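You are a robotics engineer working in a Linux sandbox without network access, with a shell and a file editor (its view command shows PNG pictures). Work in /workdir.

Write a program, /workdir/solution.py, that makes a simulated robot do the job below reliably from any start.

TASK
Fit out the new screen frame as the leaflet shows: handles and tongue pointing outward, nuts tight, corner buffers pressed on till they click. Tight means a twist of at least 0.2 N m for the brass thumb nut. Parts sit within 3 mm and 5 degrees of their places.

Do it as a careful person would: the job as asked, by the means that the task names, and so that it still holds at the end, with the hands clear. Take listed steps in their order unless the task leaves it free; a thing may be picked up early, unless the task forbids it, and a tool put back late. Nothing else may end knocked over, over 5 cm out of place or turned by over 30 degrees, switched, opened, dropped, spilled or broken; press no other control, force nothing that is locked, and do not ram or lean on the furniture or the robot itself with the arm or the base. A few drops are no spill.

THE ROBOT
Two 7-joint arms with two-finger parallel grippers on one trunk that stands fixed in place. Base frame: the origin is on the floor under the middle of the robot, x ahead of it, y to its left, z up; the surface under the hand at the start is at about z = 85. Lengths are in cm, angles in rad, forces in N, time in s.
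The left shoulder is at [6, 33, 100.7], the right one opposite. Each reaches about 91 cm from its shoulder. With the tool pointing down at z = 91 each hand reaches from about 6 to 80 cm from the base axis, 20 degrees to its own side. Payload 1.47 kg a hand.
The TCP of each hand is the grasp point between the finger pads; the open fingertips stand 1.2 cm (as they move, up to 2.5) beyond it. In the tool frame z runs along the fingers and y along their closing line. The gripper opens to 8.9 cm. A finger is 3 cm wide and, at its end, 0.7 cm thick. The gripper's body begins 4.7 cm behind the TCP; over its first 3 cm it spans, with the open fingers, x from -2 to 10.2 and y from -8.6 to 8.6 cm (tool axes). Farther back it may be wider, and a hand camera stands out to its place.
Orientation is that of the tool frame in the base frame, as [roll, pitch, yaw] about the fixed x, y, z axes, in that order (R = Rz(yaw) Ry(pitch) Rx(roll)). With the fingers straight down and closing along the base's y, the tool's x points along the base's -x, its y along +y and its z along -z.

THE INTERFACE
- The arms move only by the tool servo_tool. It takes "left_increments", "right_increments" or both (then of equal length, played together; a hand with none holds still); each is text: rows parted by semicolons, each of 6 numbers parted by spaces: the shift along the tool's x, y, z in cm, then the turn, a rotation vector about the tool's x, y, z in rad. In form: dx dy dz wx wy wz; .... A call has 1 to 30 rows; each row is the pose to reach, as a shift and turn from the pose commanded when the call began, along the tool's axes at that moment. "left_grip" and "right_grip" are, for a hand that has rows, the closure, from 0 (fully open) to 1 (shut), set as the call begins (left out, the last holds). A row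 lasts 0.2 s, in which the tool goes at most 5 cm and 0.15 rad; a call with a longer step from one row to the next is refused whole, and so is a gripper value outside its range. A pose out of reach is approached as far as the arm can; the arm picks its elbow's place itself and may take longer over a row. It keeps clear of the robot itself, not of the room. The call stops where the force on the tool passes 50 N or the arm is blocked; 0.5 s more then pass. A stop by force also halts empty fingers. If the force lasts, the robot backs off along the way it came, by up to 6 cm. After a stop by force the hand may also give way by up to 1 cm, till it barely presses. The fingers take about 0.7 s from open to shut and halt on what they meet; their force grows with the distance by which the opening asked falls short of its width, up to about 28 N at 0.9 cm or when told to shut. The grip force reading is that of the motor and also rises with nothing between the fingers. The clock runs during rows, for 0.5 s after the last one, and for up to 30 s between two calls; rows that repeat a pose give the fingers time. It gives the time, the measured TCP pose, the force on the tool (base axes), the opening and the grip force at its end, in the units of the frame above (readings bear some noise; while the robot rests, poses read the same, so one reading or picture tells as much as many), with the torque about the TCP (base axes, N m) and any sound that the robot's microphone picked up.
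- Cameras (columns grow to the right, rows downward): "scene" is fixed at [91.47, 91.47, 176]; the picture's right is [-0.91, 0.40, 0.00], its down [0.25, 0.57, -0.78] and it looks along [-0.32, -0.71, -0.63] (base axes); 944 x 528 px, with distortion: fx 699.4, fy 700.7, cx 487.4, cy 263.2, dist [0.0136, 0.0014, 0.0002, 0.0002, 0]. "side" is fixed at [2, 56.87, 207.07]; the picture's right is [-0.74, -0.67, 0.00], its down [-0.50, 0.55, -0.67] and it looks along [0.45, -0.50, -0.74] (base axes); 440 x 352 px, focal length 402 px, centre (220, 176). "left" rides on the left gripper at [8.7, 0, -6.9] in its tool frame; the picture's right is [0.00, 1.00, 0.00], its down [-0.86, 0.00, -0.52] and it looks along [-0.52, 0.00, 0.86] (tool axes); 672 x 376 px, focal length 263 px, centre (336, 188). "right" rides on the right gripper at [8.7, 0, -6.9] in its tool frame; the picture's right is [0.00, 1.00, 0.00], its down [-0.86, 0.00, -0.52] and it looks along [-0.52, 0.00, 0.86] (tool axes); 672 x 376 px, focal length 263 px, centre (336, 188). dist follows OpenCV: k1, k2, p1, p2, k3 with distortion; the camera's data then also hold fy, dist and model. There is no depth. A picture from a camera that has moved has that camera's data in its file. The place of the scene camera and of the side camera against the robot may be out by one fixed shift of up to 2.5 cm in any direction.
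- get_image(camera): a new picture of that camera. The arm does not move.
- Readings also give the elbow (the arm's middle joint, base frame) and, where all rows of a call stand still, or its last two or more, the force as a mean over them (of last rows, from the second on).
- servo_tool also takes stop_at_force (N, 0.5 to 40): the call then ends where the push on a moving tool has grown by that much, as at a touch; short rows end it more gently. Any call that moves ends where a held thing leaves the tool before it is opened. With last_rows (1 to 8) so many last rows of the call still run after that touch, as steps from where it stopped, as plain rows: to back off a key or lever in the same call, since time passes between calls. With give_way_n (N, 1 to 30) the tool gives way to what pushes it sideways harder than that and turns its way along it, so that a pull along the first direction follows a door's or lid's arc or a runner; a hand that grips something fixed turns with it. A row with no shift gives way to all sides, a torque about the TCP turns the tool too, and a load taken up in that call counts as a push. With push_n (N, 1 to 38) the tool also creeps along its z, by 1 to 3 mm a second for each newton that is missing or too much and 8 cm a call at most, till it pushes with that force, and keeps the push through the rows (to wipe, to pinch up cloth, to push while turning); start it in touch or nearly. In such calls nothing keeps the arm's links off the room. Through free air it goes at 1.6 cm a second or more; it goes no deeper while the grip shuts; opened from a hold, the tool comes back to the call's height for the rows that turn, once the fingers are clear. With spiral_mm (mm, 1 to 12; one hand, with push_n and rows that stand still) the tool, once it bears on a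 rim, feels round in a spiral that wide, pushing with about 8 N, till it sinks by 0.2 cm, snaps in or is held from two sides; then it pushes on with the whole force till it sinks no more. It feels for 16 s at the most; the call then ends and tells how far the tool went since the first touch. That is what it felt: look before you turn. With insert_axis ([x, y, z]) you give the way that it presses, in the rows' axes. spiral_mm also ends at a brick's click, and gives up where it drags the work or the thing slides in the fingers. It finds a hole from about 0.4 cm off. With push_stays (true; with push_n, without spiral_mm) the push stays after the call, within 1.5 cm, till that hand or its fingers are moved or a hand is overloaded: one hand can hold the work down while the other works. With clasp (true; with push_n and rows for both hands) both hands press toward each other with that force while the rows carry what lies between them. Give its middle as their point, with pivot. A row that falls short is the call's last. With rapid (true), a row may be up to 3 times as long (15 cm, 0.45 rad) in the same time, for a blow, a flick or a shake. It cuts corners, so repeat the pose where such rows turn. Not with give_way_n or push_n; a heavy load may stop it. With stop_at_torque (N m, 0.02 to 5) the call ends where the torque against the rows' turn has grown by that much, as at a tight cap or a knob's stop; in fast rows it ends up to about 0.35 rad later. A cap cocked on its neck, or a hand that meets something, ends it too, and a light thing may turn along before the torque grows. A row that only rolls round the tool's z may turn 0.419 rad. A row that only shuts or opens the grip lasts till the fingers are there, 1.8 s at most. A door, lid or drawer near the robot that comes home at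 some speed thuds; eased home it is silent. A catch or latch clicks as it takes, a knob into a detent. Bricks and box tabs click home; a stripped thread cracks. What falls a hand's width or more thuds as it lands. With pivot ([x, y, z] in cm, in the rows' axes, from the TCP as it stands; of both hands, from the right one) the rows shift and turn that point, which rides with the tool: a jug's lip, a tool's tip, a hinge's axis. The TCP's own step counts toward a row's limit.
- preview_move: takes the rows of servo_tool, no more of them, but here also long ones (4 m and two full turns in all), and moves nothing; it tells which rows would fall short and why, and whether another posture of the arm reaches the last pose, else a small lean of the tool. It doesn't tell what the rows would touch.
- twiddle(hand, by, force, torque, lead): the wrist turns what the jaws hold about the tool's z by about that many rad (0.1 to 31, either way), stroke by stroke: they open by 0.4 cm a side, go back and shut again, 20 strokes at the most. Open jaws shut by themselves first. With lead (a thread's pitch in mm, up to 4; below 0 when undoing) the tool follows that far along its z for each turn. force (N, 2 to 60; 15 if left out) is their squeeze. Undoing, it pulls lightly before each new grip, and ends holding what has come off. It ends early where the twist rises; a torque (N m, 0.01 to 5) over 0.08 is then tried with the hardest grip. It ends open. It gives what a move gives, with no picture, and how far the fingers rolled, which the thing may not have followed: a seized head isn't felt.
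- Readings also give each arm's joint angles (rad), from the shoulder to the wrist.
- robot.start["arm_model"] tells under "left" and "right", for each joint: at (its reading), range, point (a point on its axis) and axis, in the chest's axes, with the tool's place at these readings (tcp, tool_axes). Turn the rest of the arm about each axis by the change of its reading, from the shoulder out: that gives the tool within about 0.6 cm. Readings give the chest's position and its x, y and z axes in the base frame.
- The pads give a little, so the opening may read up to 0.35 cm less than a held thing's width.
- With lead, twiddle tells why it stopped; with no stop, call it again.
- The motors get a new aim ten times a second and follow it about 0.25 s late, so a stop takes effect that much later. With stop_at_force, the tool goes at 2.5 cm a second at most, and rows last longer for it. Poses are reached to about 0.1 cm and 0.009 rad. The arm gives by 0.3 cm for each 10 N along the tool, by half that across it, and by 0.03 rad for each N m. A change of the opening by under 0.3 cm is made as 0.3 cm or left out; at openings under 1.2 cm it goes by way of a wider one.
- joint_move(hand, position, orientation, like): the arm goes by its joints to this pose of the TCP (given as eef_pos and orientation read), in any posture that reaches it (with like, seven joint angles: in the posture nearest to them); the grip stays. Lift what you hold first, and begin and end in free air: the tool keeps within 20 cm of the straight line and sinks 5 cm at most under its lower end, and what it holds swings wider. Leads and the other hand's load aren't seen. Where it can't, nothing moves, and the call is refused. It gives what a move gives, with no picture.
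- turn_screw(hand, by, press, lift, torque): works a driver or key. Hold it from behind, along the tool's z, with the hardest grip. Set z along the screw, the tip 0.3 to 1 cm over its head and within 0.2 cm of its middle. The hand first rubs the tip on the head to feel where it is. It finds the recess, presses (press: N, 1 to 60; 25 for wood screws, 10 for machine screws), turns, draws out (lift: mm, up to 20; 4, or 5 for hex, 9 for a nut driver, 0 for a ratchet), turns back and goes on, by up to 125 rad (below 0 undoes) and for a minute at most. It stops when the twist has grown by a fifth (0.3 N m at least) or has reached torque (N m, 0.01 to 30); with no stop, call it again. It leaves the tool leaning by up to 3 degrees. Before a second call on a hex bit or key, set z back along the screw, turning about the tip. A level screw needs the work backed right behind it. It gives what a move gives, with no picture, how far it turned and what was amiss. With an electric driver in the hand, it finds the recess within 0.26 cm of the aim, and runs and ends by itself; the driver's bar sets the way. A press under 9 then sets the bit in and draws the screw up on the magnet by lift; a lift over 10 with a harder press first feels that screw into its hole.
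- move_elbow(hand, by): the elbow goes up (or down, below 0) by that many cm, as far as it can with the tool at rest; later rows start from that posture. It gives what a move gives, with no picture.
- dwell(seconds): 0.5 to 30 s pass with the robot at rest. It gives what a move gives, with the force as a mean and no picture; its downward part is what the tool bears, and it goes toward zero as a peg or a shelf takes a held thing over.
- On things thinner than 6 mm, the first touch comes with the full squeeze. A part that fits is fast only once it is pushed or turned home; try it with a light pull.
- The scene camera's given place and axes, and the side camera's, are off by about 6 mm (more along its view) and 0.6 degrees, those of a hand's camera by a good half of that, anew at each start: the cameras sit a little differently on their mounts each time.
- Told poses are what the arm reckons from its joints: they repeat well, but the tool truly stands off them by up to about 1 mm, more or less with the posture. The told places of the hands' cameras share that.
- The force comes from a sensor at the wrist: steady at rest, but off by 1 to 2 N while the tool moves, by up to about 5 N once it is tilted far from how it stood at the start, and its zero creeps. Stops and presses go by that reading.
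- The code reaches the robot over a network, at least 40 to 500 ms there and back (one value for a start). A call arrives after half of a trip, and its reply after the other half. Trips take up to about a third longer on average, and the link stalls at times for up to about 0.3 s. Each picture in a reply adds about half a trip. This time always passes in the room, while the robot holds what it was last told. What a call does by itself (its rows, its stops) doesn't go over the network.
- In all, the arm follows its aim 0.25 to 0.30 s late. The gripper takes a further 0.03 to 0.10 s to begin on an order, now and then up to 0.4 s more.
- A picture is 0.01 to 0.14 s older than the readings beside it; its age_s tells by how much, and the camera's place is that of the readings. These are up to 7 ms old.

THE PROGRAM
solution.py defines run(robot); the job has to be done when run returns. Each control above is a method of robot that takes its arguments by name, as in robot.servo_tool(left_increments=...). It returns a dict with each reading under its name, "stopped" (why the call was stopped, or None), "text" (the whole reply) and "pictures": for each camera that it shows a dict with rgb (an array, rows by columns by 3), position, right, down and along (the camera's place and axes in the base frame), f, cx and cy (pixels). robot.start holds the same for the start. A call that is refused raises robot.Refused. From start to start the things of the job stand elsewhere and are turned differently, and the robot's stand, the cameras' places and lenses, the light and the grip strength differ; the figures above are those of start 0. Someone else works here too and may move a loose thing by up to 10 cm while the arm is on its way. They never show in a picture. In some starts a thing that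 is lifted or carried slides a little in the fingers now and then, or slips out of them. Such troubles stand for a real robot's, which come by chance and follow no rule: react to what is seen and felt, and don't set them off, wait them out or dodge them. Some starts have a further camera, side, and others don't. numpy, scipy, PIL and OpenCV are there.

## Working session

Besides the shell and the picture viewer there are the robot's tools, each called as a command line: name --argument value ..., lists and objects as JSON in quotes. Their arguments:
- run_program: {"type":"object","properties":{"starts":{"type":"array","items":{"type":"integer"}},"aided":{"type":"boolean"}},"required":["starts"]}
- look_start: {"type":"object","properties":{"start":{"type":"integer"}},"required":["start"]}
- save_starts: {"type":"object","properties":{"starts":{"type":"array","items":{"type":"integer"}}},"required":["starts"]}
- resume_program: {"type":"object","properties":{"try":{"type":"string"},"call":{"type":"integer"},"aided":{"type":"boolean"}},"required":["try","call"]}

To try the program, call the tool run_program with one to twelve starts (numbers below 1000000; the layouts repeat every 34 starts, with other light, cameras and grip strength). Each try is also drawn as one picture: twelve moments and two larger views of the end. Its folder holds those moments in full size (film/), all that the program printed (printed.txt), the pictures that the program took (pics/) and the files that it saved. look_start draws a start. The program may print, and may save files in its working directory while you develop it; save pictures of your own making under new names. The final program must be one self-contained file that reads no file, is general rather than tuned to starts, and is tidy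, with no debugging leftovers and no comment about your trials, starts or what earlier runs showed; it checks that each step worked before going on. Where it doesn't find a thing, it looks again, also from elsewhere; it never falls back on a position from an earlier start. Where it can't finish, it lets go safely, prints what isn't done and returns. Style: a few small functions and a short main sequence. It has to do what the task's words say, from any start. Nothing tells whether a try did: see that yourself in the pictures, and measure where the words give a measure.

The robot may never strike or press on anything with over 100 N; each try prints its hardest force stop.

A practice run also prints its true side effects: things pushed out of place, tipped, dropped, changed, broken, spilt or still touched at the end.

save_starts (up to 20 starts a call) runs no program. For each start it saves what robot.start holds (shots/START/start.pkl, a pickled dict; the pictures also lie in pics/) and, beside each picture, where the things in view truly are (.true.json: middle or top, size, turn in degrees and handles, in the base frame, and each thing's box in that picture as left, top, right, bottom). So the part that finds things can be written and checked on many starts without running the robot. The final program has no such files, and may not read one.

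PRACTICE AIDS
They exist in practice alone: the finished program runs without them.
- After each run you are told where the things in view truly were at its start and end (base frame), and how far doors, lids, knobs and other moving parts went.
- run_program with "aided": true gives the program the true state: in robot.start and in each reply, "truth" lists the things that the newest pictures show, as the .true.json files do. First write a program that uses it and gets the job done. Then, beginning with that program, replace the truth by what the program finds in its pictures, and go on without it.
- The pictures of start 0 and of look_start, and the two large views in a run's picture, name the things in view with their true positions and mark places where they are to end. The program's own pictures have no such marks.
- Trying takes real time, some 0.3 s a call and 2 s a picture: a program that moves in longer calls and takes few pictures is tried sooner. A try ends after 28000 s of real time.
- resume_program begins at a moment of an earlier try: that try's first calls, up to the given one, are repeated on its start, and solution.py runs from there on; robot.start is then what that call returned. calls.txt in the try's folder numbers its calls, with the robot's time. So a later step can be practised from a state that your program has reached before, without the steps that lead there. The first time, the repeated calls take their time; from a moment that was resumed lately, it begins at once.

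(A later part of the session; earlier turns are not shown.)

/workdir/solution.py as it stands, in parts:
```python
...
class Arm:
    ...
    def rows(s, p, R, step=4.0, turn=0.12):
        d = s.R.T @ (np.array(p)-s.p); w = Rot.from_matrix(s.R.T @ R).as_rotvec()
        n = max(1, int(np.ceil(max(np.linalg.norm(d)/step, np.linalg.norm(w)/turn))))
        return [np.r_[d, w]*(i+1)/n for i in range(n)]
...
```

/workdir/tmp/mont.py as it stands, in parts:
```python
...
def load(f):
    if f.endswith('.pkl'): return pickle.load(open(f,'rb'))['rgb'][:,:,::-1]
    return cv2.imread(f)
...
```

View /workdir/tmp/a.png

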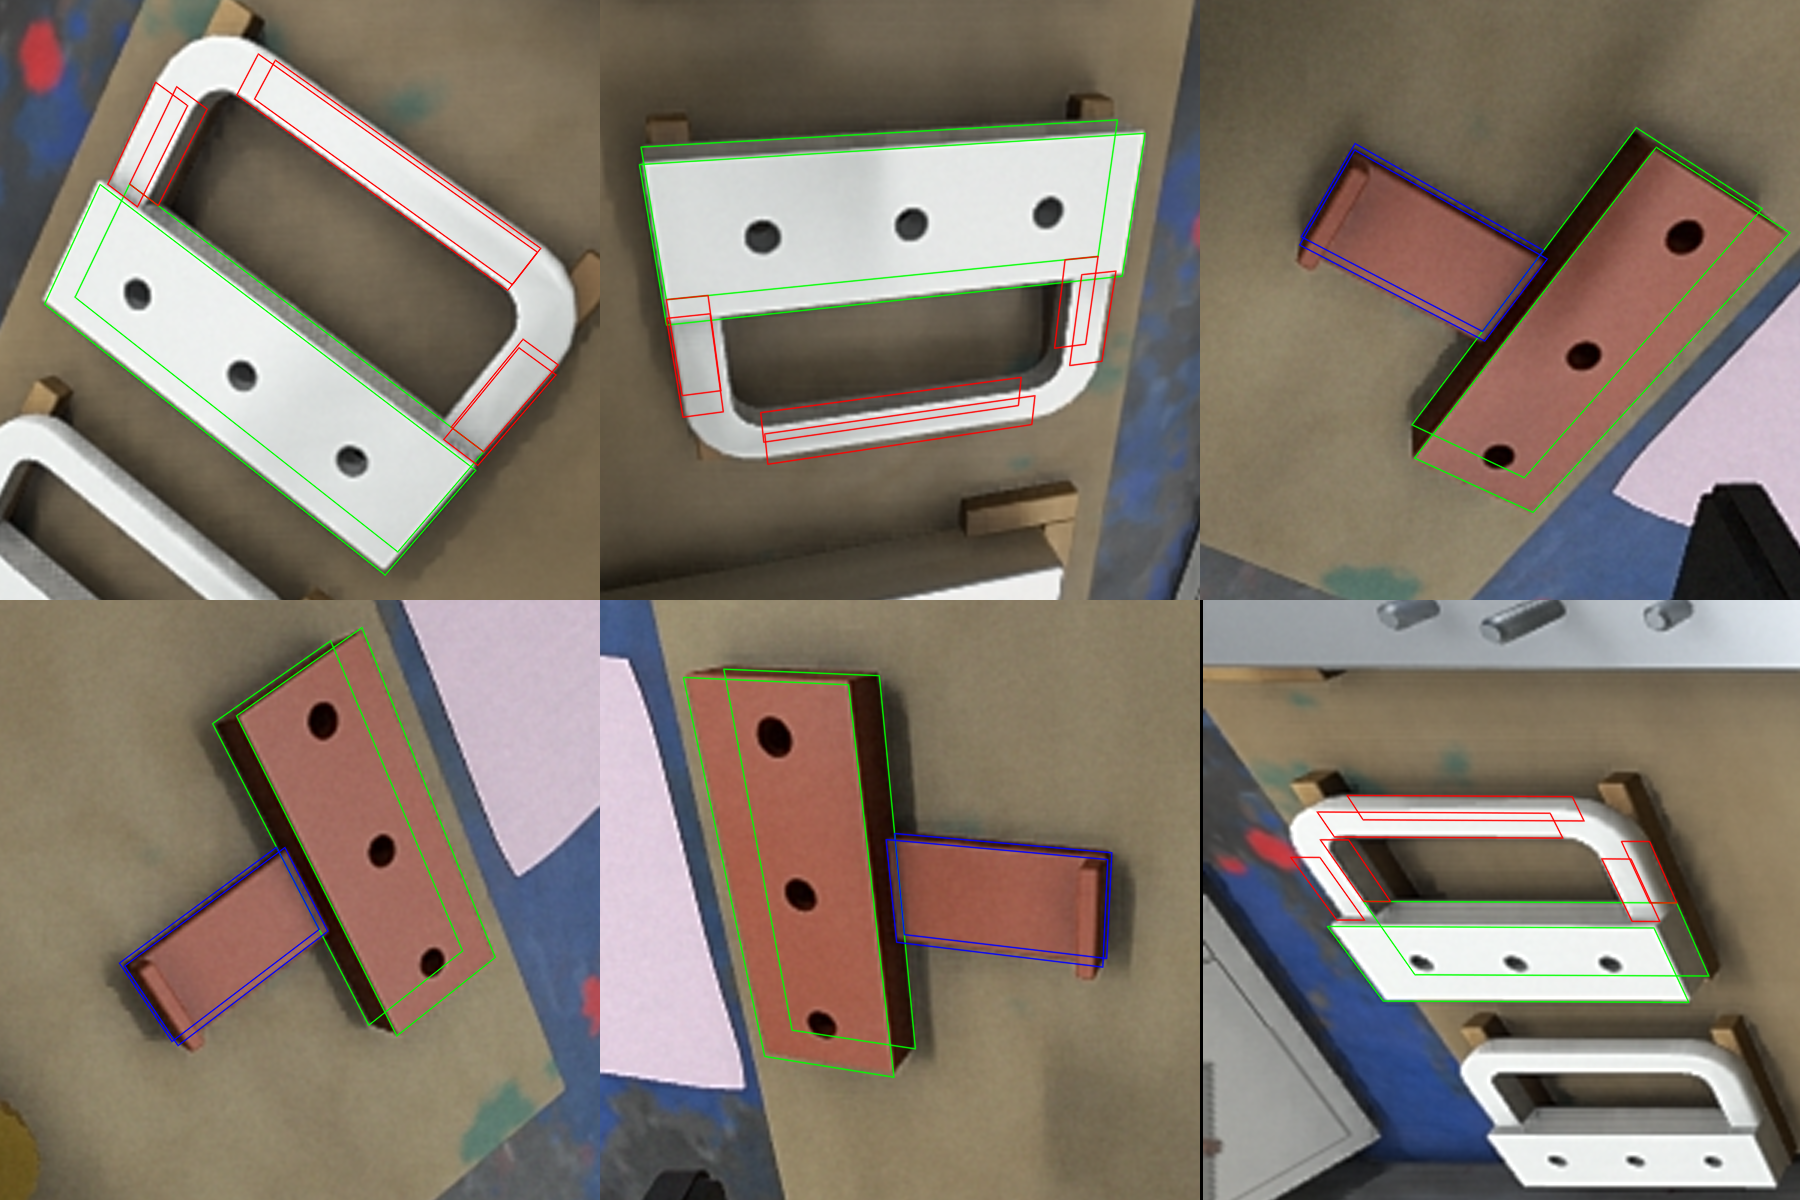

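```bash
mkdir -p /workdir/src; cd /workdir; cat > src/a_geometry.py <<'E'
"""Fit out the screen frame: two handles, the tongue, three thumb nuts and four corner buffers.

Lengths are in cm, angles in rad. A pose is a 4 x 4 matrix. A part's own axes have their origin
under its middle hole, z up and x pointing outward. The frame's origin is the middle of its mesh,
with x toward its label.
"""
from collections import namedtuple
from itertools import product

import cv2
import numpy as np
from numpy.linalg import inv, norm
from scipy.optimize import least_squares
from scipy.spatial.transform import Rotation


# ---------------------------------------------------------------- poses

def pose(shift=(0, 0, 0), turn=(0, 0, 0)):
    result = np.eye(4)
    result[:3, :3] = cv2.Rodrigues(np.array(turn, float))[0]
    result[:3, 3] = shift
    return result


def flat(x=0, y=0, z=0, yaw=0):
    return pose((x, y, z), (0, 0, yaw))


def vector(T):
    """The shift and the rotation vector of a pose."""
    return np.r_[T[:3, 3], Rotation.from_matrix(T[:3, :3]).as_rotvec()]


def apply(T, points):
    return np.asarray(points, float) @ T[:3, :3].T + T[:3, 3]


def heading(T):
    return np.arctan2(T[1, 0], T[0, 0])


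def tilt(T):
    return np.arccos(min(1, abs(T[2, 2])))


def apart(A, B):
    return norm(A[:2, 3] - B[:2, 3])


def wrap(angle):
    return (angle + np.pi) % (2 * np.pi) - np.pi


def lifted(T, dz):
    return flat(z=dz) @ T

E
cat > src/b_things.py <<'E'

# ---------------------------------------------------------------- the things

TABLE_Z = 85
TABLE, BOARD, FRAME_TOP, PLATE_TOP = -1.35, -0.15, 2.25, 3.45  # heights above the mesh
DOTS = np.array([(2.435 * row, (-1) ** row * y, 0)
                 for row in range(-2, 3) for y in (-6.44, -2.6, 1.245, 5.1)])
DOWN = np.diag([1., -1, -1, 1])  # fingers down, camera toward +x
FINGER = [(0, 0.7), (0.75, 0.8), (1.5, 1), (2.25, 1.25), (3, 1.5), (4.2, 2.4), (6, 3.8)]  # from tip, thickness


def fingertip(opening):
    """How far the fingertips stand beyond the TCP."""
    return np.sqrt(5.5 ** 2 - (opening / 2 - 0.9) ** 2) - 3


def finger(opening, side, steps=2):
    """Points on one finger, in the tool's axes."""
    return np.array([(x, side * (opening / 2 + y), fingertip(opening) - back) for back, thick in FINGER
                     for y in (0, thick) for x in np.linspace(-1.5, 1.5, steps)])

E
cat > src/c_view.py <<'E'

# ---------------------------------------------------------------- seeing

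class View:
    """A picture of a hand's camera, with the camera's corrected pose."""

    def __init__(self, picture, mount, tool, opening):
        self.told = pose(picture["position"])
        axes = np.transpose([picture["right"], picture["down"], picture["along"]])
        self.told[:3, :3] = Rotation.from_matrix(axes).as_matrix()
        self.camera, self.tool = self.told @ mount, tool
        self.focal, self.centre = picture["f"], np.array([picture["cx"], picture["cy"]]) - 0.5
        self.rgb = cv2.GaussianBlur(np.float32(picture["rgb"]), (0, 0), 0.7)
        self.open = np.ones(self.rgb.shape[:2], np.float32)
        for side in (1, -1):
            corners = self.project(apply(tool, finger(opening + 0.1, side)))
            cv2.fillConvexPoly(self.open, cv2.convexHull(np.int32(corners.round())), 0)

    def project(self, points, camera=None):
        local = apply(inv(self.camera if camera is None else camera), points)
        return local[..., :2] / np.maximum(local[..., 2:], 0.1) * self.focal + self.centre

    def ground(self, pixels, z):
        """Where the rays of these pixels meet the level plane at height z."""
        rays = np.c_[(pixels - self.centre) / self.focal, np.ones(len(pixels))] @ self.camera[:3, :3].T
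        return self.camera[:3, 3] + rays * (z - self.camera[2, 3]) / np.minimum(rays[:, 2:], -1e-3)


def sample(image, pixels):
    return cv2.remap(image, np.float32(pixels), None, cv2.INTER_LINEAR)


def dot_pixels(view):
    """Middles of the yellow dots that lie on blue."""
    yellow = view.rgb[..., :2].mean(2) - view.rgb[..., 2]
    ground = cv2.morphologyEx(yellow, cv2.MORPH_OPEN, np.ones((21, 21)))
    mask = (yellow - ground > 25 - 0.4 * ground) & (ground < -40)
    _, _, boxes, middles = cv2.connectedComponentsWithStats(np.uint8(mask))
    clear = cv2.erode(view.open, np.ones((17, 17)), borderValue=0)
    keep = [8 < area < 400 and area > 0.5 * w * h and max(w, h) < 2.5 * min(w, h) and clear[y + h // 2, x + w // 2]
            for x, y, w, h, area in boxes]
    return middles[np.array(keep, bool)]


def pair_dots(view, frame, within=0.9):
    """The frame's dots that show near where they are expected, and their pixels."""
    pixels = dot_pixels(view)
    gaps = norm(view.ground(pixels, frame[2, 3])[:, None] - apply(frame, DOTS), axis=2)
    near = gaps.min(1) < within
    return DOTS[gaps.argmin(1)[near]], pixels[near]


def spot_frame(view):
    """The frame's pose from its dot pattern alone, or None. Nearly all dots are needed to tell its sides apart."""
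    z = TABLE_Z - TABLE
    seen, model = view.ground(dot_pixels(view), z)[:, :2] @ [1, 1j], DOTS[:, :2] @ [1, 1j]
    for a, b in product(seen, seen):
        turn = (b - a) / (model[11] - model[8])
        if 0.8 < abs(turn) < 1.25:
            middle = a - turn * model[8]
            if (abs(middle + turn * model - seen[:, None]).min(0) < 0.5).sum() >= 18:
                eye = view.camera[:3, 3]
                return flat(*eye + (np.array([middle.real, middle.imag, z]) - eye) / abs(turn), np.angle(turn))
    return None


def refit_frame(view, frame):
    """The frame's pose as this picture has it, or None if too few dots show."""
    dots, pixels = pair_dots(view, frame)
    if len(dots) < 4:
        return None

    def errors(x):
        miss = view.project(apply(frame @ flat(*x), dots)) - pixels
        return np.r_[miss.ravel() / 0.2, x / [0.2, 0.2, 0.05, 0.01]]

    return frame @ flat(*least_squares(errors, np.zeros(4), loss="cauchy").x)


def solve_mount(views, frame):
    """The camera's offset on its mount, and the frame's pose, from several views of the dots."""
    pairs = [pair_dots(view, frame, 1.2) for view in views]
    spread = np.r_[[0.25] * 3, [0.006] * 3, 2, 2, 2, 0.2, ([0.03] * 3 + [0.001] * 3) * len(views)]

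    def errors(x):
        misses = [x / spread]
        for view, (dots, pixels), slack in zip(views, pairs, x[10:].reshape(-1, 6)):
            camera = view.told @ pose(x[:3] + slack[:3], x[3:6] + slack[3:])
            misses.append((view.project(apply(frame @ flat(*x[6:10]), dots), camera) - pixels).ravel() / 0.2)
        return np.concatenate(misses)

    x = least_squares(errors, np.zeros(len(spread)), x_scale=spread, loss="soft_l1").x
    return pose(x[:3], x[3:6]), frame @ flat(*x[6:10]), sum(len(dots) >= 8 for dots, _ in pairs)

E
cat > src/e_arm.py <<'E'

# ---------------------------------------------------------------- moving

class Arm:
    """One arm: its readings, the pose last commanded (aim), its camera's mount and its idea of the frame."""

    def __init__(self, robot, side):
        self.robot, self.side = robot, side
        self.shoulder = np.add(robot.start["arm_model"][side]["point"][0], robot.start["chest position"])
        self.mount, self.frame = np.eye(4), None
        self.read(robot.start)

    def read(self, reply, aim=None):
        self.stopped, self.heard = reply["stopped"], reply.get("heard")
        self.width, self.joints = reply[self.side + "_grip_width"], reply[self.side + "_joint angles"]
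        self.force = np.array(reply[self.side + "_wrist_force"])
        turn = Rotation.from_euler("xyz", reply[self.side + "_orientation"]).as_rotvec()
        self.tool = pose(reply[self.side + "_eef_pos"], turn)
        self.aim = self.tool if aim is None or self.stopped else aim

    def servo(self, rows, opening=None, **options):
        options[self.side + "_increments"] = ";".join(" ".join(f"{v:.4f}" for v in row) for row in rows)
        if opening is not None:
            options[self.side + "_grip"] = float(np.clip(1 - opening / 8.9, 0, 1))
        self.read(self.robot.servo_tool(**options), self.aim @ pose(rows[-1][:3], rows[-1][3:]))

    def grip(self, opening):
        self.servo([np.zeros(6)], opening)

    def bearing(self, T):
        return np.arctan2(T[1, 3] - self.shoulder[1], T[0, 3] - self.shoulder[0])

    def split(self, T):
        """A tool pose as place, lean and the camera's heading, which stays within half a turn of straight outward."""
        axis = np.cross([0, 0, -1], T[:3, 2])
        lean = axis * tilt(T) / max(norm(axis), 1e-9)
        outward = self.bearing(T)
        return np.r_[T[:3, 3], lean, outward + wrap(heading(pose(turn=-lean) @ T) - outward)]

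    def stretch(self, T):
        """The distance from shoulder to wrist that a tool pose needs."""
        wrist = T[:3, 3] - 24.7 * T[:3, 2] - self.shoulder
        along = wrist @ T[:3, 2]
        return np.hypot(np.sqrt(wrist @ wrist - along ** 2) - 7.6, along)

    def line(self, A, B, step):
        a, b = self.split(A), self.split(B)
        count = int(max(norm(b[:3] - a[:3]) / step, (norm(b[3:6] - a[3:6]) + abs(b[6] - a[6])) / 0.14)) + 1
        return [pose(s[:3], s[3:6]) @ flat(yaw=s[6]) @ DOWN for s in np.linspace(a, b, count + 1)[1:]]

    def move(self, *targets, opening=None, step=3.5, **options):
        """Go through the targets along straight lines. False if something stopped the arm."""
        path = [self.aim]
        for target in targets:
            path += self.line(path[-1], target, step)
        for first in range(1, len(path), 21):
            self.servo([vector(inv(self.aim) @ T) for T in path[first:first + 21]], opening, **options)
            if self.stopped:
                return False
        return True

    def park(self):
        out = np.sign(self.shoulder[1])
        T = flat(40, out * 40, TABLE_Z + 26, out * 0.2) @ DOWN
        angles = Rotation.from_matrix(T[:3, :3]).as_euler("xyz")
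        self.read(self.robot.joint_move(hand=self.side, position=T[:3, 3].tolist(), orientation=angles.tolist(),
                                        like=[-0.2, 0, 0, 1.6, 0, 1.4, 0]), T)

    def facing(self, point, distance, lean=0.5, roll=0, aside=0):
        """The tool pose that points at a place from this far off."""
        T = flat(*point)
        T = T @ flat(yaw=self.bearing(T) + aside) @ pose(turn=(0, -lean, 0)) @ flat(yaw=roll - aside)
        return T @ DOWN @ flat(z=-distance)

    def look(self):
        picture = self.robot.get_image(camera=self.side)["pictures"][self.side]
        return View(picture, self.mount, self.tool, self.width)

E
cat > src/dev.py <<'E'

# ======== development hooks
import pickle, time
np.set_printoptions(precision=3, suppress=True, linewidth=200)
_N=[0]; TAG=['']; TRUTH=[None]; CLOCK=[0]
def _look(self):
    rep=self.robot.get_image(camera=self.side); pic=dict(rep['pictures'][self.side]); _N[0]+=1; TRUTH[0]=rep.get('truth')
    import sys
    name='v%03d_%s_%s'%(_N[0],self.side[0],sys._getframe(1).f_code.co_name)
    pickle.dump(dict(pic=pic,mount=self.mount,tool=self.tool,w=self.width,frame=self.frame,truth=rep.get('truth'),side=self.side,t=CLOCK[0]),open(name+'.pkl','wb'))
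    print('   [%s]'%name)
    return View(pic,self.mount,self.tool,self.width)
Arm.look=_look
_read=Arm.read
def read(self,reply,aim=None):
    import sys
    _read(self,reply,aim); CLOCK[0]=reply['time_s']
    f=sys._getframe(1); names=[]
    while f and len(names)<3: names.append(f.f_code.co_name); f=f.f_back
    e=vector(self.tool@inv(aim))[3:] if aim is not None else np.zeros(3)
    extra={k:v for k,v in reply.items() if not k.startswith(('stopped','left_','right_','chest')) and k not in ('text','pictures','truth','time_s','arm_model') and 'allow' not in k}
    print('  %6.1f %s %-28s p %s e %s r %.3f f %s mz %.2f w %.2f q3 %.1f q7 %.1f %s %s'%(reply['time_s'],self.side[0],'<'.join(names),self.tool[:3,3].round(2),(self.tool[:3,3]-aim[:3,3]).round(2) if aim is not None else '',norm(e),self.force,reply[self.side+'_moment'][2],self.width,self.joints[2],self.joints[6],(self.stopped or '')[:90],str(extra)[:200] if extra else ''))
Arm.read=read
E
cat > src/x_collect.py <<'E'
def run(robot):
    arms=[Arm(robot,'left'),Arm(robot,'right')]
    for a in arms: a.park()
    frame=None
    for a in arms:
        if frame is None:
            a.move(a.facing((64,0,85),16),opening=0); frame=spot_frame(a.look()); print('spot',vector(frame))
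        views=[]
        for lean,roll,aside,d in ((.55,0,0,12),(.45,2,1,12),(.2,0,0,10),(.45,-2,-1,12)):
            a.move(a.facing(frame[:3,3],d,lean,roll,aside),opening=0); views.append(a.look())
        a.mount,a.frame,n=solve_mount(views,frame)
        s=np.sign(a.shoulder[1])
        print('CAL',a.side,vector(a.mount),vector(a.frame),n)
        for u,v,d,roll in ((0,25,18,0),(-10,25,18,0),(0,25,14,s*1.5)):
            a.move(a.facing(apply(a.frame,(u,s*v,0)),d,.5,roll)); a.look()
        a.park()
E
cat src/a_geometry.py src/b_things.py src/c_view.py src/e_arm.py src/dev.py src/x_collect.py > solution.py; python3 -c "import solution"; python3 - <<'E'
import sys; sys.path.insert(0,'/workdir')
from solution import *
import glob
for f in sorted(glob.glob('/workdir/runs/005_start2/*.pkl')+glob.glob('/workdir/runs/006_start3/[LR]*.pkl')):
    d=pickle.load(open(f,'rb')); T=np.eye(4); T[:3,:3]=d['R']; T[:3,3]=d['p']
    v=View(d,np.eye(4),T,d.get('w',8.9)); fr=spot_frame(v); print(f[-8:],len(dot_pixels(v)),None if fr is None else vector(fr))
E
```

```text
2/a0.pkl 27 None
2/a1.pkl 21 None
2/a2.pkl 16 None
2/a3.pkl 14 None
2/a4.pkl 7 None
2/a5.pkl 0 None
2/a6.pkl 2 None
2/a7.pkl 5 None
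2/b0.pkl 29 [67.481  0.635 86.983  0.     0.    -0.004]
2/b1.pkl 24 None
2/b2.pkl 5 None
/L04.pkl 48 None
/L05.pkl 22 None
/L06.pkl 24 [67.362  1.139 86.492  0.     0.    -0.005]
/L07.pkl 19 None
/L08.pkl 21 [67.318  1.013 86.428  0.     0.    -0.006]
/L09.pkl 29 None
/R04.pkl 29 None
/R05.pkl 21 None
/R06.pkl 26 [67.521  0.971 86.351  0.     0.     0.001]
```

```bash
cd /workdir; cat > tmp/t.py <<'E'
import sys; sys.path.insert(0,'/workdir')
from solution import *
import glob
ims=[]
for f in sorted(glob.glob('/workdir/runs/005_start2/a[012].pkl')+glob.glob('/workdir/runs/006_start3/[LR]*.pkl')):
    d=pickle.load(open(f,'rb')); T=np.eye(4); T[:3,:3]=d['R']; T[:3,3]=d['p']
    v=View(d,np.eye(4),T,d.get('w',8.9)); im=d['rgb'][:,:,::-1].copy(); im[v.open==0]+=np.uint8([0,40,0])
    for p in dot_pixels(v): cv2.circle(im,tuple(p.round().astype(int)),7,(0,0,255))
    ims.append(cv2.resize(im,None,fx=.9,fy=.9))
cv2.imwrite('tmp/a.png',np.vstack([np.hstack(ims[i:i+3]) for i in range(0,12,3)]))
E
python3 tmp/t.py
```

```text
(no output)
```

View /workdir/tmp/a.png

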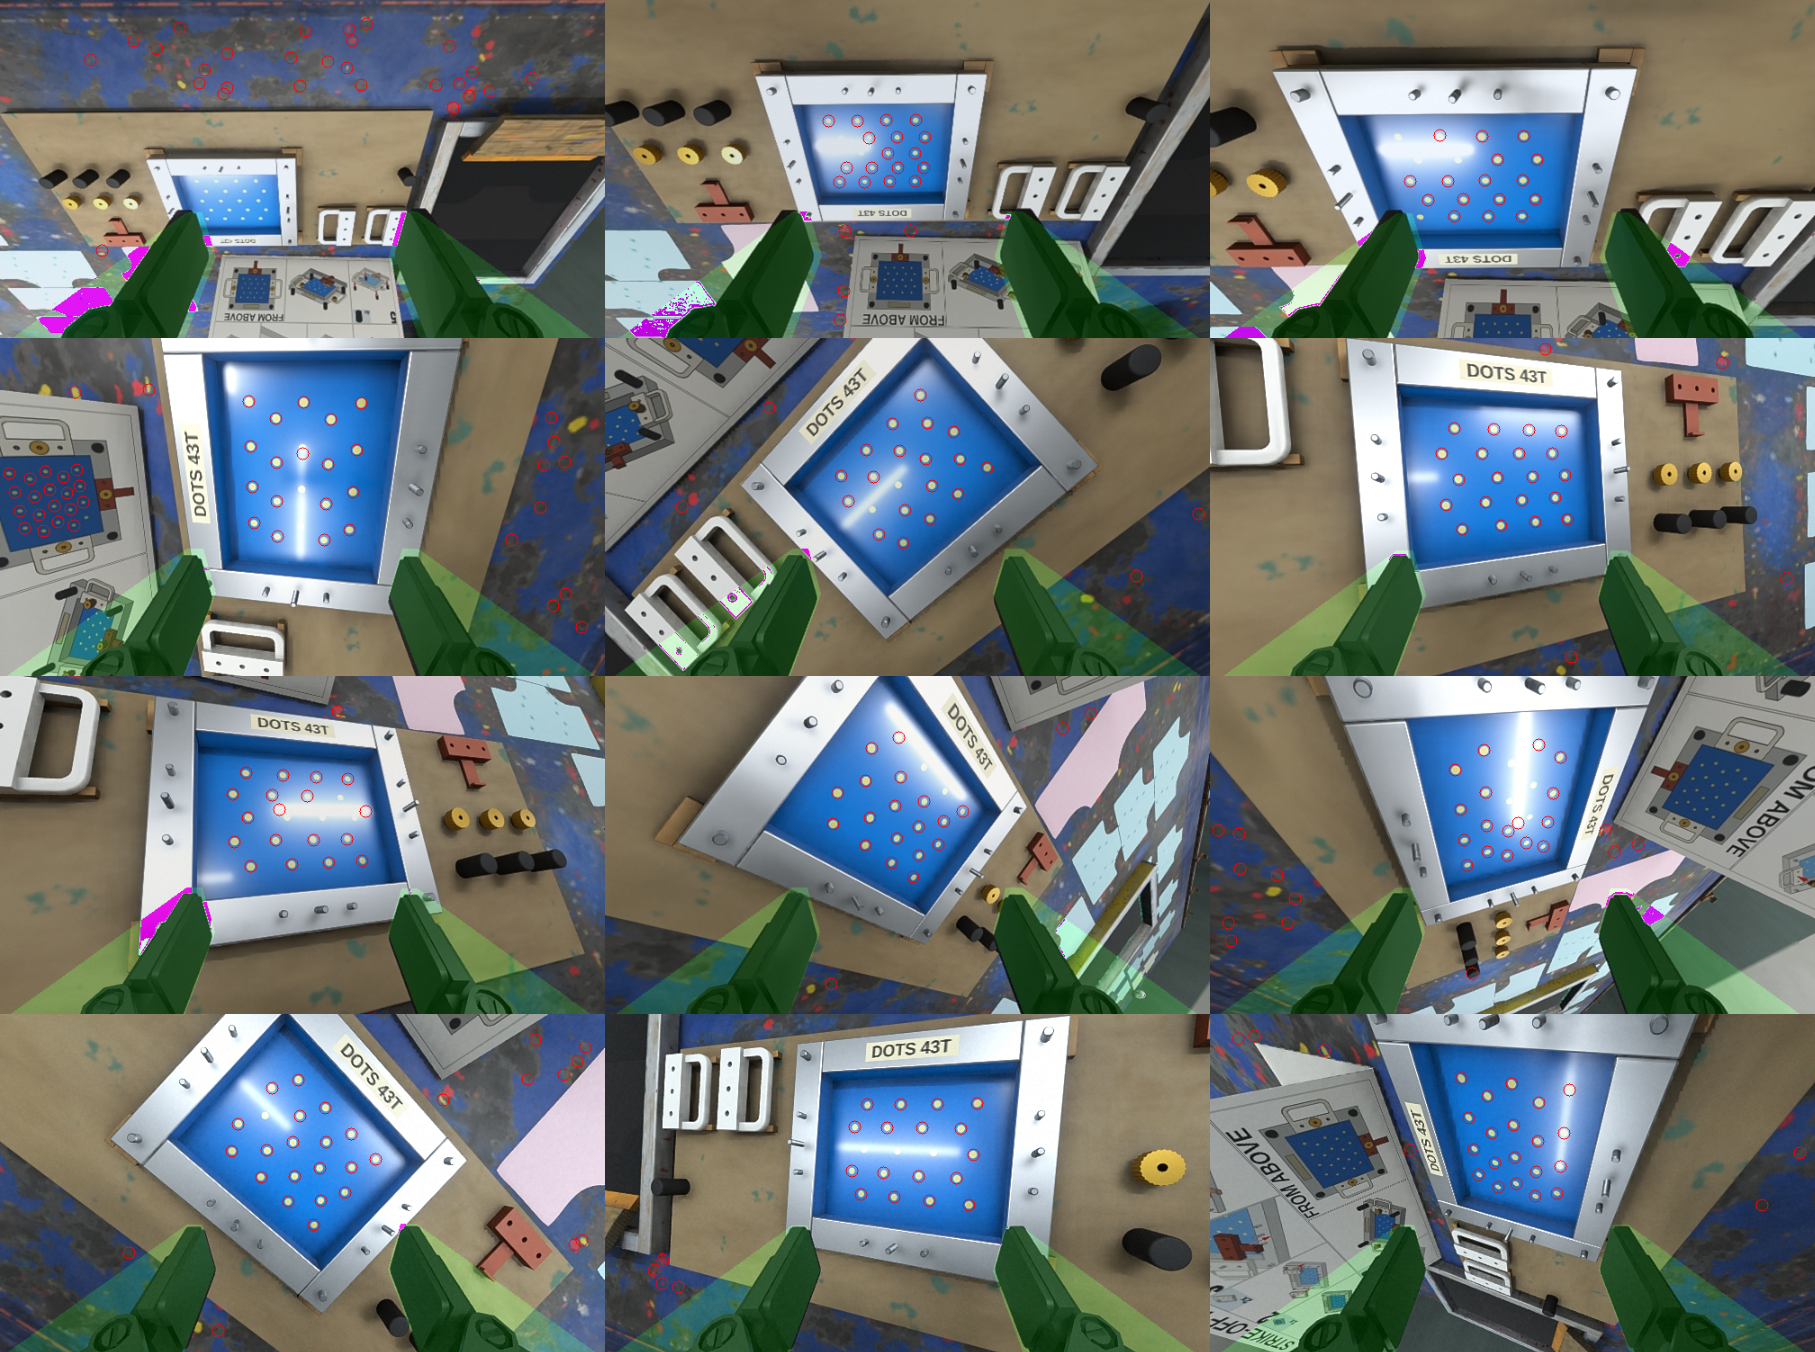

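```bash
cd /workdir; python3 - <<'E'
s=open('src/c_view.py').read()
a=s.index('def dot_pixels'); b=s.index('def pair_dots')
s=s[:a]+'''def dot_pixels(view):
    """Middles of the yellow dots that lie on blue."""
    yellow = view.rgb[..., :2].mean(2) - view.rgb[..., 2]
    ground = cv2.morphologyEx(yellow, cv2.MORPH_OPEN, np.ones((19, 19)))
    rise = yellow - ground
    mask = (rise > np.maximum(0.55 * cv2.dilate(rise, np.ones((9, 9))), 32)) & (ground < -50)
    _, _, boxes, middles = cv2.connectedComponentsWithStats(np.uint8(mask))
    clear = cv2.erode(view.open, np.ones((15, 15)), borderValue=0)
    keep = [8 < area < 400 and area > 0.55 * w * h and max(w, h) < 2.5 * min(w, h) and clear[y + h // 2, x + w // 2]
            for x, y, w, h, area in boxes]
    return middles[np.array(keep, bool)]


'''+s[b:]
a=s.index('def spot_frame'); b=s.index('def refit_frame')
s=s[:a]+'''def spot_frame(view):
    """The frame's pose from its dot pattern alone, or None where no match stands out."""
    z = TABLE_Z - TABLE
    seen, model = view.ground(dot_pixels(view), z)[:, :2] @ [1, 1j], DOTS[:, :2] @ [1, 1j]
    matches = []
    for a, b, row in product(seen, seen, model.reshape(5, 4)):
        turn = (b - a) / (row[3] - row[0])
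        if 0.8 < abs(turn) < 1.25:
            middle = a - turn * row[0]
            matches.append(((abs(middle + turn * model - seen[:, None]).min(0) < 0.5).sum(), middle, turn))
    count, middle, turn = max(matches, key=lambda match: match[0], default=(0, 0, 1))
    if count < max([10] + [n for n, m, t in matches if abs(m - middle) + abs(t - turn) > 1]) + 2:
        return None
    eye = view.camera[:3, 3]
    return flat(*eye + (np.array([middle.real, middle.imag, z]) - eye) / abs(turn), np.angle(turn))


'''+s[b:]
open('src/c_view.py','w').write(s)
E
cat src/a_geometry.py src/b_things.py src/c_view.py src/e_arm.py src/dev.py src/x_collect.py > solution.py; python3 - <<'E'
import sys; sys.path.insert(0,'/workdir')
from solution import *
import glob
for f in sorted(glob.glob('/workdir/runs/005_start2/*.pkl')+glob.glob('/workdir/runs/006_start3/[LR]*.pkl')):
    d=pickle.load(open(f,'rb')); T=np.eye(4); T[:3,:3]=d['R']; T[:3,3]=d['p']
    v=View(d,np.eye(4),T,d.get('w',8.9)); fr=spot_frame(v); print(f[-8:],len(dot_pixels(v)),None if fr is None else vector(fr))
E
```

```text
2/a0.pkl 33 None
2/a1.pkl 20 [66.842  0.934 86.821  0.     0.     0.006]
2/a2.pkl 16 [66.875  0.92  86.807  0.     0.     0.007]
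2/a3.pkl 14 [66.906  0.951 86.864  0.     0.     0.004]
2/a4.pkl 7 None
2/a5.pkl 1 None
2/a6.pkl 1 None
2/a7.pkl 8 None
2/b0.pkl 24 [67.445  0.611 86.965  0.     0.    -0.003]
2/b1.pkl 27 [67.248  0.581 86.934  0.     0.    -0.004]
2/b2.pkl 6 None
/L04.pkl 47 [67.609  1.162 86.546  0.     0.    -0.007]
/L05.pkl 29 [67.421  1.205 86.496  0.     0.    -0.007]
/L06.pkl 23 [67.375  1.146 86.441  0.     0.    -0.01 ]
/L07.pkl 17 [67.365  1.148 86.367  0.     0.    -0.007]
/L08.pkl 20 None
/L09.pkl 47 [67.454  1.025 86.545  0.     0.    -0.024]
/R04.pkl 26 [67.492  0.979 86.338  0.     0.     0.   ]
/R05.pkl 21 [67.547  0.988 86.351  0.     0.     0.002]
/R06.pkl 26 [67.545  0.973 86.355  0.     0.     0.001]
```

run_program --starts '[12,13,14,15,16,17,18,19,20,21,22,23]' --aided true

```text
start 12: the program ran to its end; ended at 68 s after 35 calls; force stops 0; side effects: none; picture: runs/016_start12/film.png
truly, at the start (base frame, cm): screen handle middle [74.0, 32.5, 87.6], turned -90.0 degrees; screen handle middle [74.0, 22.2, 87.6], turned -90.0 degrees; register tongue middle [75.8, -25.0, 86.8], turned 180.0 degrees; brass thumb nut middle [67.0, -19.0, 87.0], turned -90.0 degrees; brass thumb nut middle [67.0, -25.0, 87.0], turned -90.0 degrees; brass thumb nut middle [67.0, -31.0, 87.0], turned -90.0 degrees; corner buffer middle [61.0, 34.5, 87.8], turned -90.0 degrees; corner buffer middle [61.0, -19.0, 87.8], turned -90.0 degrees; corner buffer middle [61.0, -25.0, 87.8], turned -90.0 degrees; corner buffer middle [61.0, -31.0, 87.8], turned -90.0 degrees; front panel of the first station middle [42.7, -68.2, 85.0], its own corners [[38.8, -52.4, 85.0], [38.4, -82.5, 85.0], [49.0, -84.9, 85.0], [50.2, -53.0, 85.0]], 100% lying open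; first near register stop middle [19.3, -69.6, 84.3], slid to 0.0 (shut -4.0, open 4.0); middle panel of the first station middle [59.0, -69.7, 85.0], its own corners [[55.0, -54.1, 85.0], [54.7, -84.0, 85.0], [65.1, -86.0, 85.0], [66.4, -55.0, 85.0]], 100% lying open; screen parts board middle [65.0, 1.0, 86.0], turned -90.0 degrees; new screen frame middle [67.5, 1.0, 88.3], turned -90.0 degrees
truly, at the end (base frame, cm): screen handle middle [74.0, 32.5, 87.6], turned -90.0 degrees; screen handle middle [74.0, 22.2, 87.6], turned -90.0 degrees; register tongue middle [75.8, -25.0, 86.8], turned 180.0 degrees; brass thumb nut middle [67.0, -19.0, 87.0], turned -90.0 degrees; brass thumb nut middle [67.0, -25.0, 87.0], turned -90.0 degrees; brass thumb nut middle [67.0, -31.0, 87.0], turned -90.0 degrees; corner buffer middle [61.0, 34.5, 87.8], turned -90.0 degrees; corner buffer middle [61.0, -19.0, 87.8], turned -90.0 degrees; corner buffer middle [61.0, -25.0, 87.8], turned -90.0 degrees; corner buffer middle [61.0, -31.0, 87.8], turned -90.0 degrees; small squeegee middle [53.7, 57.0, 88.4], turned -90.0 degrees; front panel of the first station middle [42.7, -68.2, 85.0], its own corners [[38.8, -52.4, 85.0], [38.4, -82.5, 85.0], [49.0, -84.9, 85.0], [50.2, -53.0, 85.0]], 100% lying open; first near wing screw middle [18.8, -69.6, 87.5], turned to 0.0 degrees (shut 0.0, open 180.0); middle panel of the first station middle [59.0, -69.7, 85.0], its own corners [[55.0, -54.1, 85.0], [54.7, -84.0, 85.0], [65.1, -86.0, 85.0], [66.4, -55.0, 85.0]], 100% lying open; sample screen middle [72.5, 57.0, 86.3], turned -90.0 degrees; first near register stop middle [19.3, -69.6, 84.3], slid to 0.0 (shut -4.0, open 4.0)
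truly, parts that move: first near register stop slides from -40 (shut) to 40 (open) mm: 0 at the start, 0 to 0 on the way, 0 at the end; first near wing screw turns from 0 (shut) to 180 (open) degrees: 0 at the start, 0 to 0 on the way, 0 at the end
   p [65.8   1.96 96.16] e [-0.08 -0.01  0.03] r 0.005 f [0.2 0.1 0. ] mz 0.00 w 0.00 q3 0.4 q7 0.1  
   [v004_l_run]
    24.8 l servo<move<run               p [67.13  6.18 97.22] e [-0.03 -0.07  0.09] r 0.002 f [ 0.2 -0.2 -0.4] mz -0.01 w 0.00 q3 0.9 q7 -2.0  
   [v005_l_run]
CAL left [-0.066  0.133 -0.147  0.002  0.003 -0.001] [67.538  1.082 86.476  0.     0.    -0.003] 4
    30.0 l servo<move<run               p [ 59.34  26.15 102.03] e [-0.06  0.05 -0.01] r 0.002 f [ 0.2 -0.4  0.2] mz 0.04 w 0.00 q3 0.6 q7 -0.2  
    30.9 l servo<move<run               p [ 59.05  27.11 102.28] e [0.02 0.07 0.01] r 0.006 f [0.1 0.  0.6] mz 0.00 w 0.00 q3 0.6 q7 -0.1  
   [v006_l_run]
    32.3 l servo<move<run               p [ 49.    27.21 102.18] e [-0.05 -0.04 -0.09] r 0.003 f [-0.2 -0.3  0.3] mz 0.03 w 0.00 q3 0.5 q7 -0.3  
   [v007_l_run]
    35.4 l servo<move<run               p [60.97 26.87 98.73] e [ 0.04  0.04 -0.03] r 0.004 f [ 0.3 -0.1  0. ] mz 0.00 w 0.00 q3 1.1 q7 1.4  
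   [v008_l_run]
    38.0 l park<run<<module>            p [ 39.97  39.99 110.98] e [-0.03 -0.01 -0.02] r 0.004 f [0.  0.  0.3] mz 0.01 w 0.00 q3 -0.0 q7 -0.0  
    42.2 r servo<move<run               p [62.17 -2.09 96.64] e [ 0.02 -0.11  0.08] r 0.003 f [ 0.1 -0.1  0. ] mz 0.01 w 0.00 q3 0.3 q7 0.1  
   [v009_r_run]
    47.5 r servo<move<run               p [67.29 -4.21 97.15] e [-0.01 -0.06  0.02] r 0.002 f [0.  0.5 0.2] mz 0.00 w 0.00 q3 0.8 q7 -2.1  
   [v010_r_run]
    51.9 r servo<move<run               p [65.85  0.1  96.15] e [-0.05  0.01  0.02] r 0.004 f [-0.1  0.   0.1] mz 0.00 w 0.00 q3 0.3 q7 0.1  
   [v011_r_run]
    56.3 r servo<move<run               p [63.07  3.49 97.13] e [ 0.02 -0.04 -0.  ] r 0.003 f [-0.3  0.1 -0.2] mz 0.00 w 0.00 q3 -0.2 q7 2.3  
   [v012_r_run]
CAL right [ 0.207 -0.002  0.411 -0.004 -0.    -0.001] [67.475  1.057 86.484  0.     0.     0.003] 4
    60.1 r servo<move<run               p [ 58.95 -25.21 102.23] e [-0.05 -0.01 -0.05] r 0.003 f [-0.2  0.1  0. ] mz 0.01 w 0.00 q3 -0.3 q7 0.0  
   [v013_r_run]
    61.8 r servo<move<run               p [ 49.03 -25.51 102.3 ] e [-0.01 -0.05  0.02] r 0.002 f [0.  0.7 0.2] mz -0.04 w 0.00 q3 -0.2 q7 0.1  
   [v014_r_run]
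    65.0 r servo<move<run               p [ 60.95 -24.88  98.79] e [0.05 0.04 0.02] r 0.004 f [0.  0.3 0.1] mz -0.02 w 0.00 q3 -0.0 q7 1.5  
   [v015_r_run]
    67.8 r park<run<<module>            p [ 39.94 -39.97 111.02] e [-0.06  0.03  0.02] r 0.004 f [ 0.   0.4 -0.1] mz 0.00 w 0.00 q3 -0.0 q7 -0.0

start 13: the program ran to its end; ended at 85 s after 35 calls; force stops 0; side effects: none; picture: runs/016_start13/film.png
truly, at the start (base frame, cm): screen handle middle [74.0, 32.5, 87.6], turned -90.0 degrees; screen handle middle [74.0, 22.2, 87.6], turned -90.0 degrees; register tongue middle [75.8, -25.0, 86.8], turned 180.0 degrees; brass thumb nut middle [67.0, -19.0, 87.0], turned -90.0 degrees; brass thumb nut middle [67.0, -25.0, 87.0], turned -90.0 degrees; brass thumb nut middle [67.0, -31.0, 87.0], turned -90.0 degrees; corner buffer middle [61.0, 34.5, 87.8], turned -90.0 degrees; corner buffer middle [61.0, -19.0, 87.8], turned -90.0 degrees; corner buffer middle [61.0, -25.0, 87.8], turned -90.0 degrees; corner buffer middle [61.0, -31.0, 87.8], turned -90.0 degrees; front panel of the first station middle [42.7, -68.2, 85.0], its own corners [[38.8, -52.5, 85.0], [38.4, -82.5, 85.0], [49.0, -84.9, 85.0], [50.2, -53.1, 85.0]], 100% lying open; first near register stop middle [19.2, -69.6, 84.3], slid to 0.0 (shut -4.0, open 4.0); middle panel of the first station middle [58.9, -69.7, 85.0], its own corners [[55.0, -54.2, 85.0], [54.7, -84.0, 85.0], [65.1, -86.0, 85.0], [66.4, -55.0, 85.0]], 100% lying open
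truly, at the end (base frame, cm): screen handle middle [74.0, 32.5, 87.6], turned -90.0 degrees; screen handle middle [74.0, 22.2, 87.6], turned -90.0 degrees; register tongue middle [75.8, -25.0, 86.8], turned 180.0 degrees; brass thumb nut middle [67.0, -19.0, 87.0], turned -90.0 degrees; brass thumb nut middle [67.0, -25.0, 87.0], turned -90.0 degrees; brass thumb nut middle [67.0, -31.0, 87.0], turned -90.0 degrees; corner buffer middle [61.0, 34.5, 87.8], turned -90.0 degrees; corner buffer middle [61.0, -19.0, 87.8], turned -90.0 degrees; corner buffer middle [61.0, -25.0, 87.8], turned -90.0 degrees; corner buffer middle [61.0, -31.0, 87.8], turned -90.0 degrees; small squeegee middle [53.7, 57.0, 88.4], turned -90.0 degrees; front panel of the first station middle [42.7, -68.2, 85.0], its own corners [[38.8, -52.5, 85.0], [38.4, -82.5, 85.0], [49.0, -84.9, 85.0], [50.2, -53.1, 85.0]], 100% lying open; first near wing screw middle [18.8, -69.6, 87.5], turned to 0.0 degrees (shut 0.0, open 180.0); middle panel of the first station middle [58.9, -69.7, 85.0], its own corners [[55.0, -54.2, 85.0], [54.7, -84.0, 85.0], [65.1, -86.0, 85.0], [66.4, -55.0, 85.0]], 100% lying open; sample screen middle [72.5, 57.0, 86.3], turned -90.0 degrees; first near register stop middle [19.2, -69.6, 84.3], slid to 0.0 (shut -4.0, open 4.0)
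truly, parts that move: first near register stop slides from -40 (shut) to 40 (open) mm: 0 at the start, 0 to 0 on the way, 0 at the end; first near wing screw turns from 0 (shut) to 180 (open) degrees: 0 at the start, 0 to 0 on the way, 0 at the end
 96.69] e [-0.01  0.05  0.01] r 0.002 f [ 0.3 -0.1 -0.4] mz -0.01 w 0.00 q3 0.3 q7 0.1  
   [v004_l_run]
    30.7 l servo<move<run               p [66.86  6.23 97.77] e [-0.02 -0.02  0.09] r 0.005 f [ 0.3 -0.1  0.2] mz -0.01 w 0.00 q3 0.9 q7 -2.0  
   [v005_l_run]
CAL left [-0.093 -0.141  0.398 -0.    -0.001  0.003] [67.505  1.076 86.456  0.     0.     0.002] 4
    37.5 l servo<move<run               p [ 59.27  26.03 101.98] e [ 0.02 -0.07 -0.06] r 0.001 f [ 0.4  0.1 -0.3] mz -0.02 w 0.00 q3 0.6 q7 -0.2  
    38.9 l servo<move<run               p [ 58.89  26.99 102.23] e [ 0.01 -0.05 -0.02] r 0.005 f [ 0.5 -0.1 -0.1] mz 0.00 w 0.00 q3 0.6 q7 -0.1  
   [v006_l_run]
    41.4 l servo<move<run               p [ 48.9   27.22 102.2 ] e [-0.01  0.01 -0.05] r 0.003 f [0.6 0.2 0.2] mz -0.03 w 0.00 q3 0.5 q7 -0.3  
   [v007_l_run]
    45.5 l servo<move<run               p [60.79 26.74 98.73] e [-0.   -0.09 -0.01] r 0.001 f [ 0.4 -0.1  0.2] mz -0.01 w 0.00 q3 1.1 q7 1.4  
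   [v008_l_run]
    49.0 l park<run<<module>            p [ 39.99  39.94 110.97] e [-0.01 -0.06 -0.03] r 0.005 f [ 0.4 -0.4 -0.1] mz -0.01 w 0.00 q3 0.0 q7 -0.0  
    53.6 r servo<move<run               p [61.91 -2.1  97.09] e [ 0.04 -0.1  -0.02] r 0.005 f [-0.5 -0.4 -0.9] mz 0.03 w 0.00 q3 0.3 q7 0.1  
   [v009_r_run]
    59.7 r servo<move<run               p [67.04 -4.15 97.77] e [0.02 0.01 0.09] r 0.002 f [-0.1  0.6 -0.2] mz 0.00 w 0.00 q3 0.8 q7 -2.1  
   [v010_r_run]
    65.0 r servo<move<run               p [65.61  0.05 96.74] e [-0.01 -0.03  0.06] r 0.004 f [-0.5 -0.4 -0.3] mz 0.01 w 0.00 q3 0.3 q7 0.1  
   [v011_r_run]
    70.2 r servo<move<run               p [62.73  3.52 97.65] e [-0.03 -0.   -0.03] r 0.005 f [-1.  -1.  -0.8] mz 0.10 w 0.00 q3 -0.2 q7 2.3  
   [v012_r_run]
CAL right [-0.158 -0.102 -0.377  0.001  0.001 -0.002] [67.479  0.989 86.387  0.     0.     0.005] 4
    74.8 r servo<move<run               p [ 59.03 -25.24 102.15] e [-0.03  0.02 -0.03] r 0.005 f [-0.4 -0.7 -0.8] mz 0.06 w 0.00 q3 -0.3 q7 0.0  
   [v013_r_run]
    77.3 r servo<move<run               p [ 49.1  -25.53 102.22] e [0.   0.   0.04] r 0.004 f [-0.4 -0.7 -0.3] mz 0.06 w 0.00 q3 -0.2 q7 0.1  
   [v014_r_run]
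    81.1 r servo<move<run               p [ 60.97 -24.98  98.68] e [ 0.01 -0.    0.01] r 0.004 f [-0.5 -0.7 -0.7] mz 0.08 w 0.00 q3 -0.1 q7 1.5  
   [v015_r_run]
    84.8 r park<run<<module>            p [ 39.98 -40.06 111.07] e [-0.02 -0.06  0.07] r 0.004 f [ 0.1 -0.2 -0.1] mz 0.00 w 0.00 q3 -0.0 q7 -0.0

start 14: the program ran to its end; ended at 76 s after 35 calls; force stops 0; side effects: none; picture: runs/016_start14/film.png
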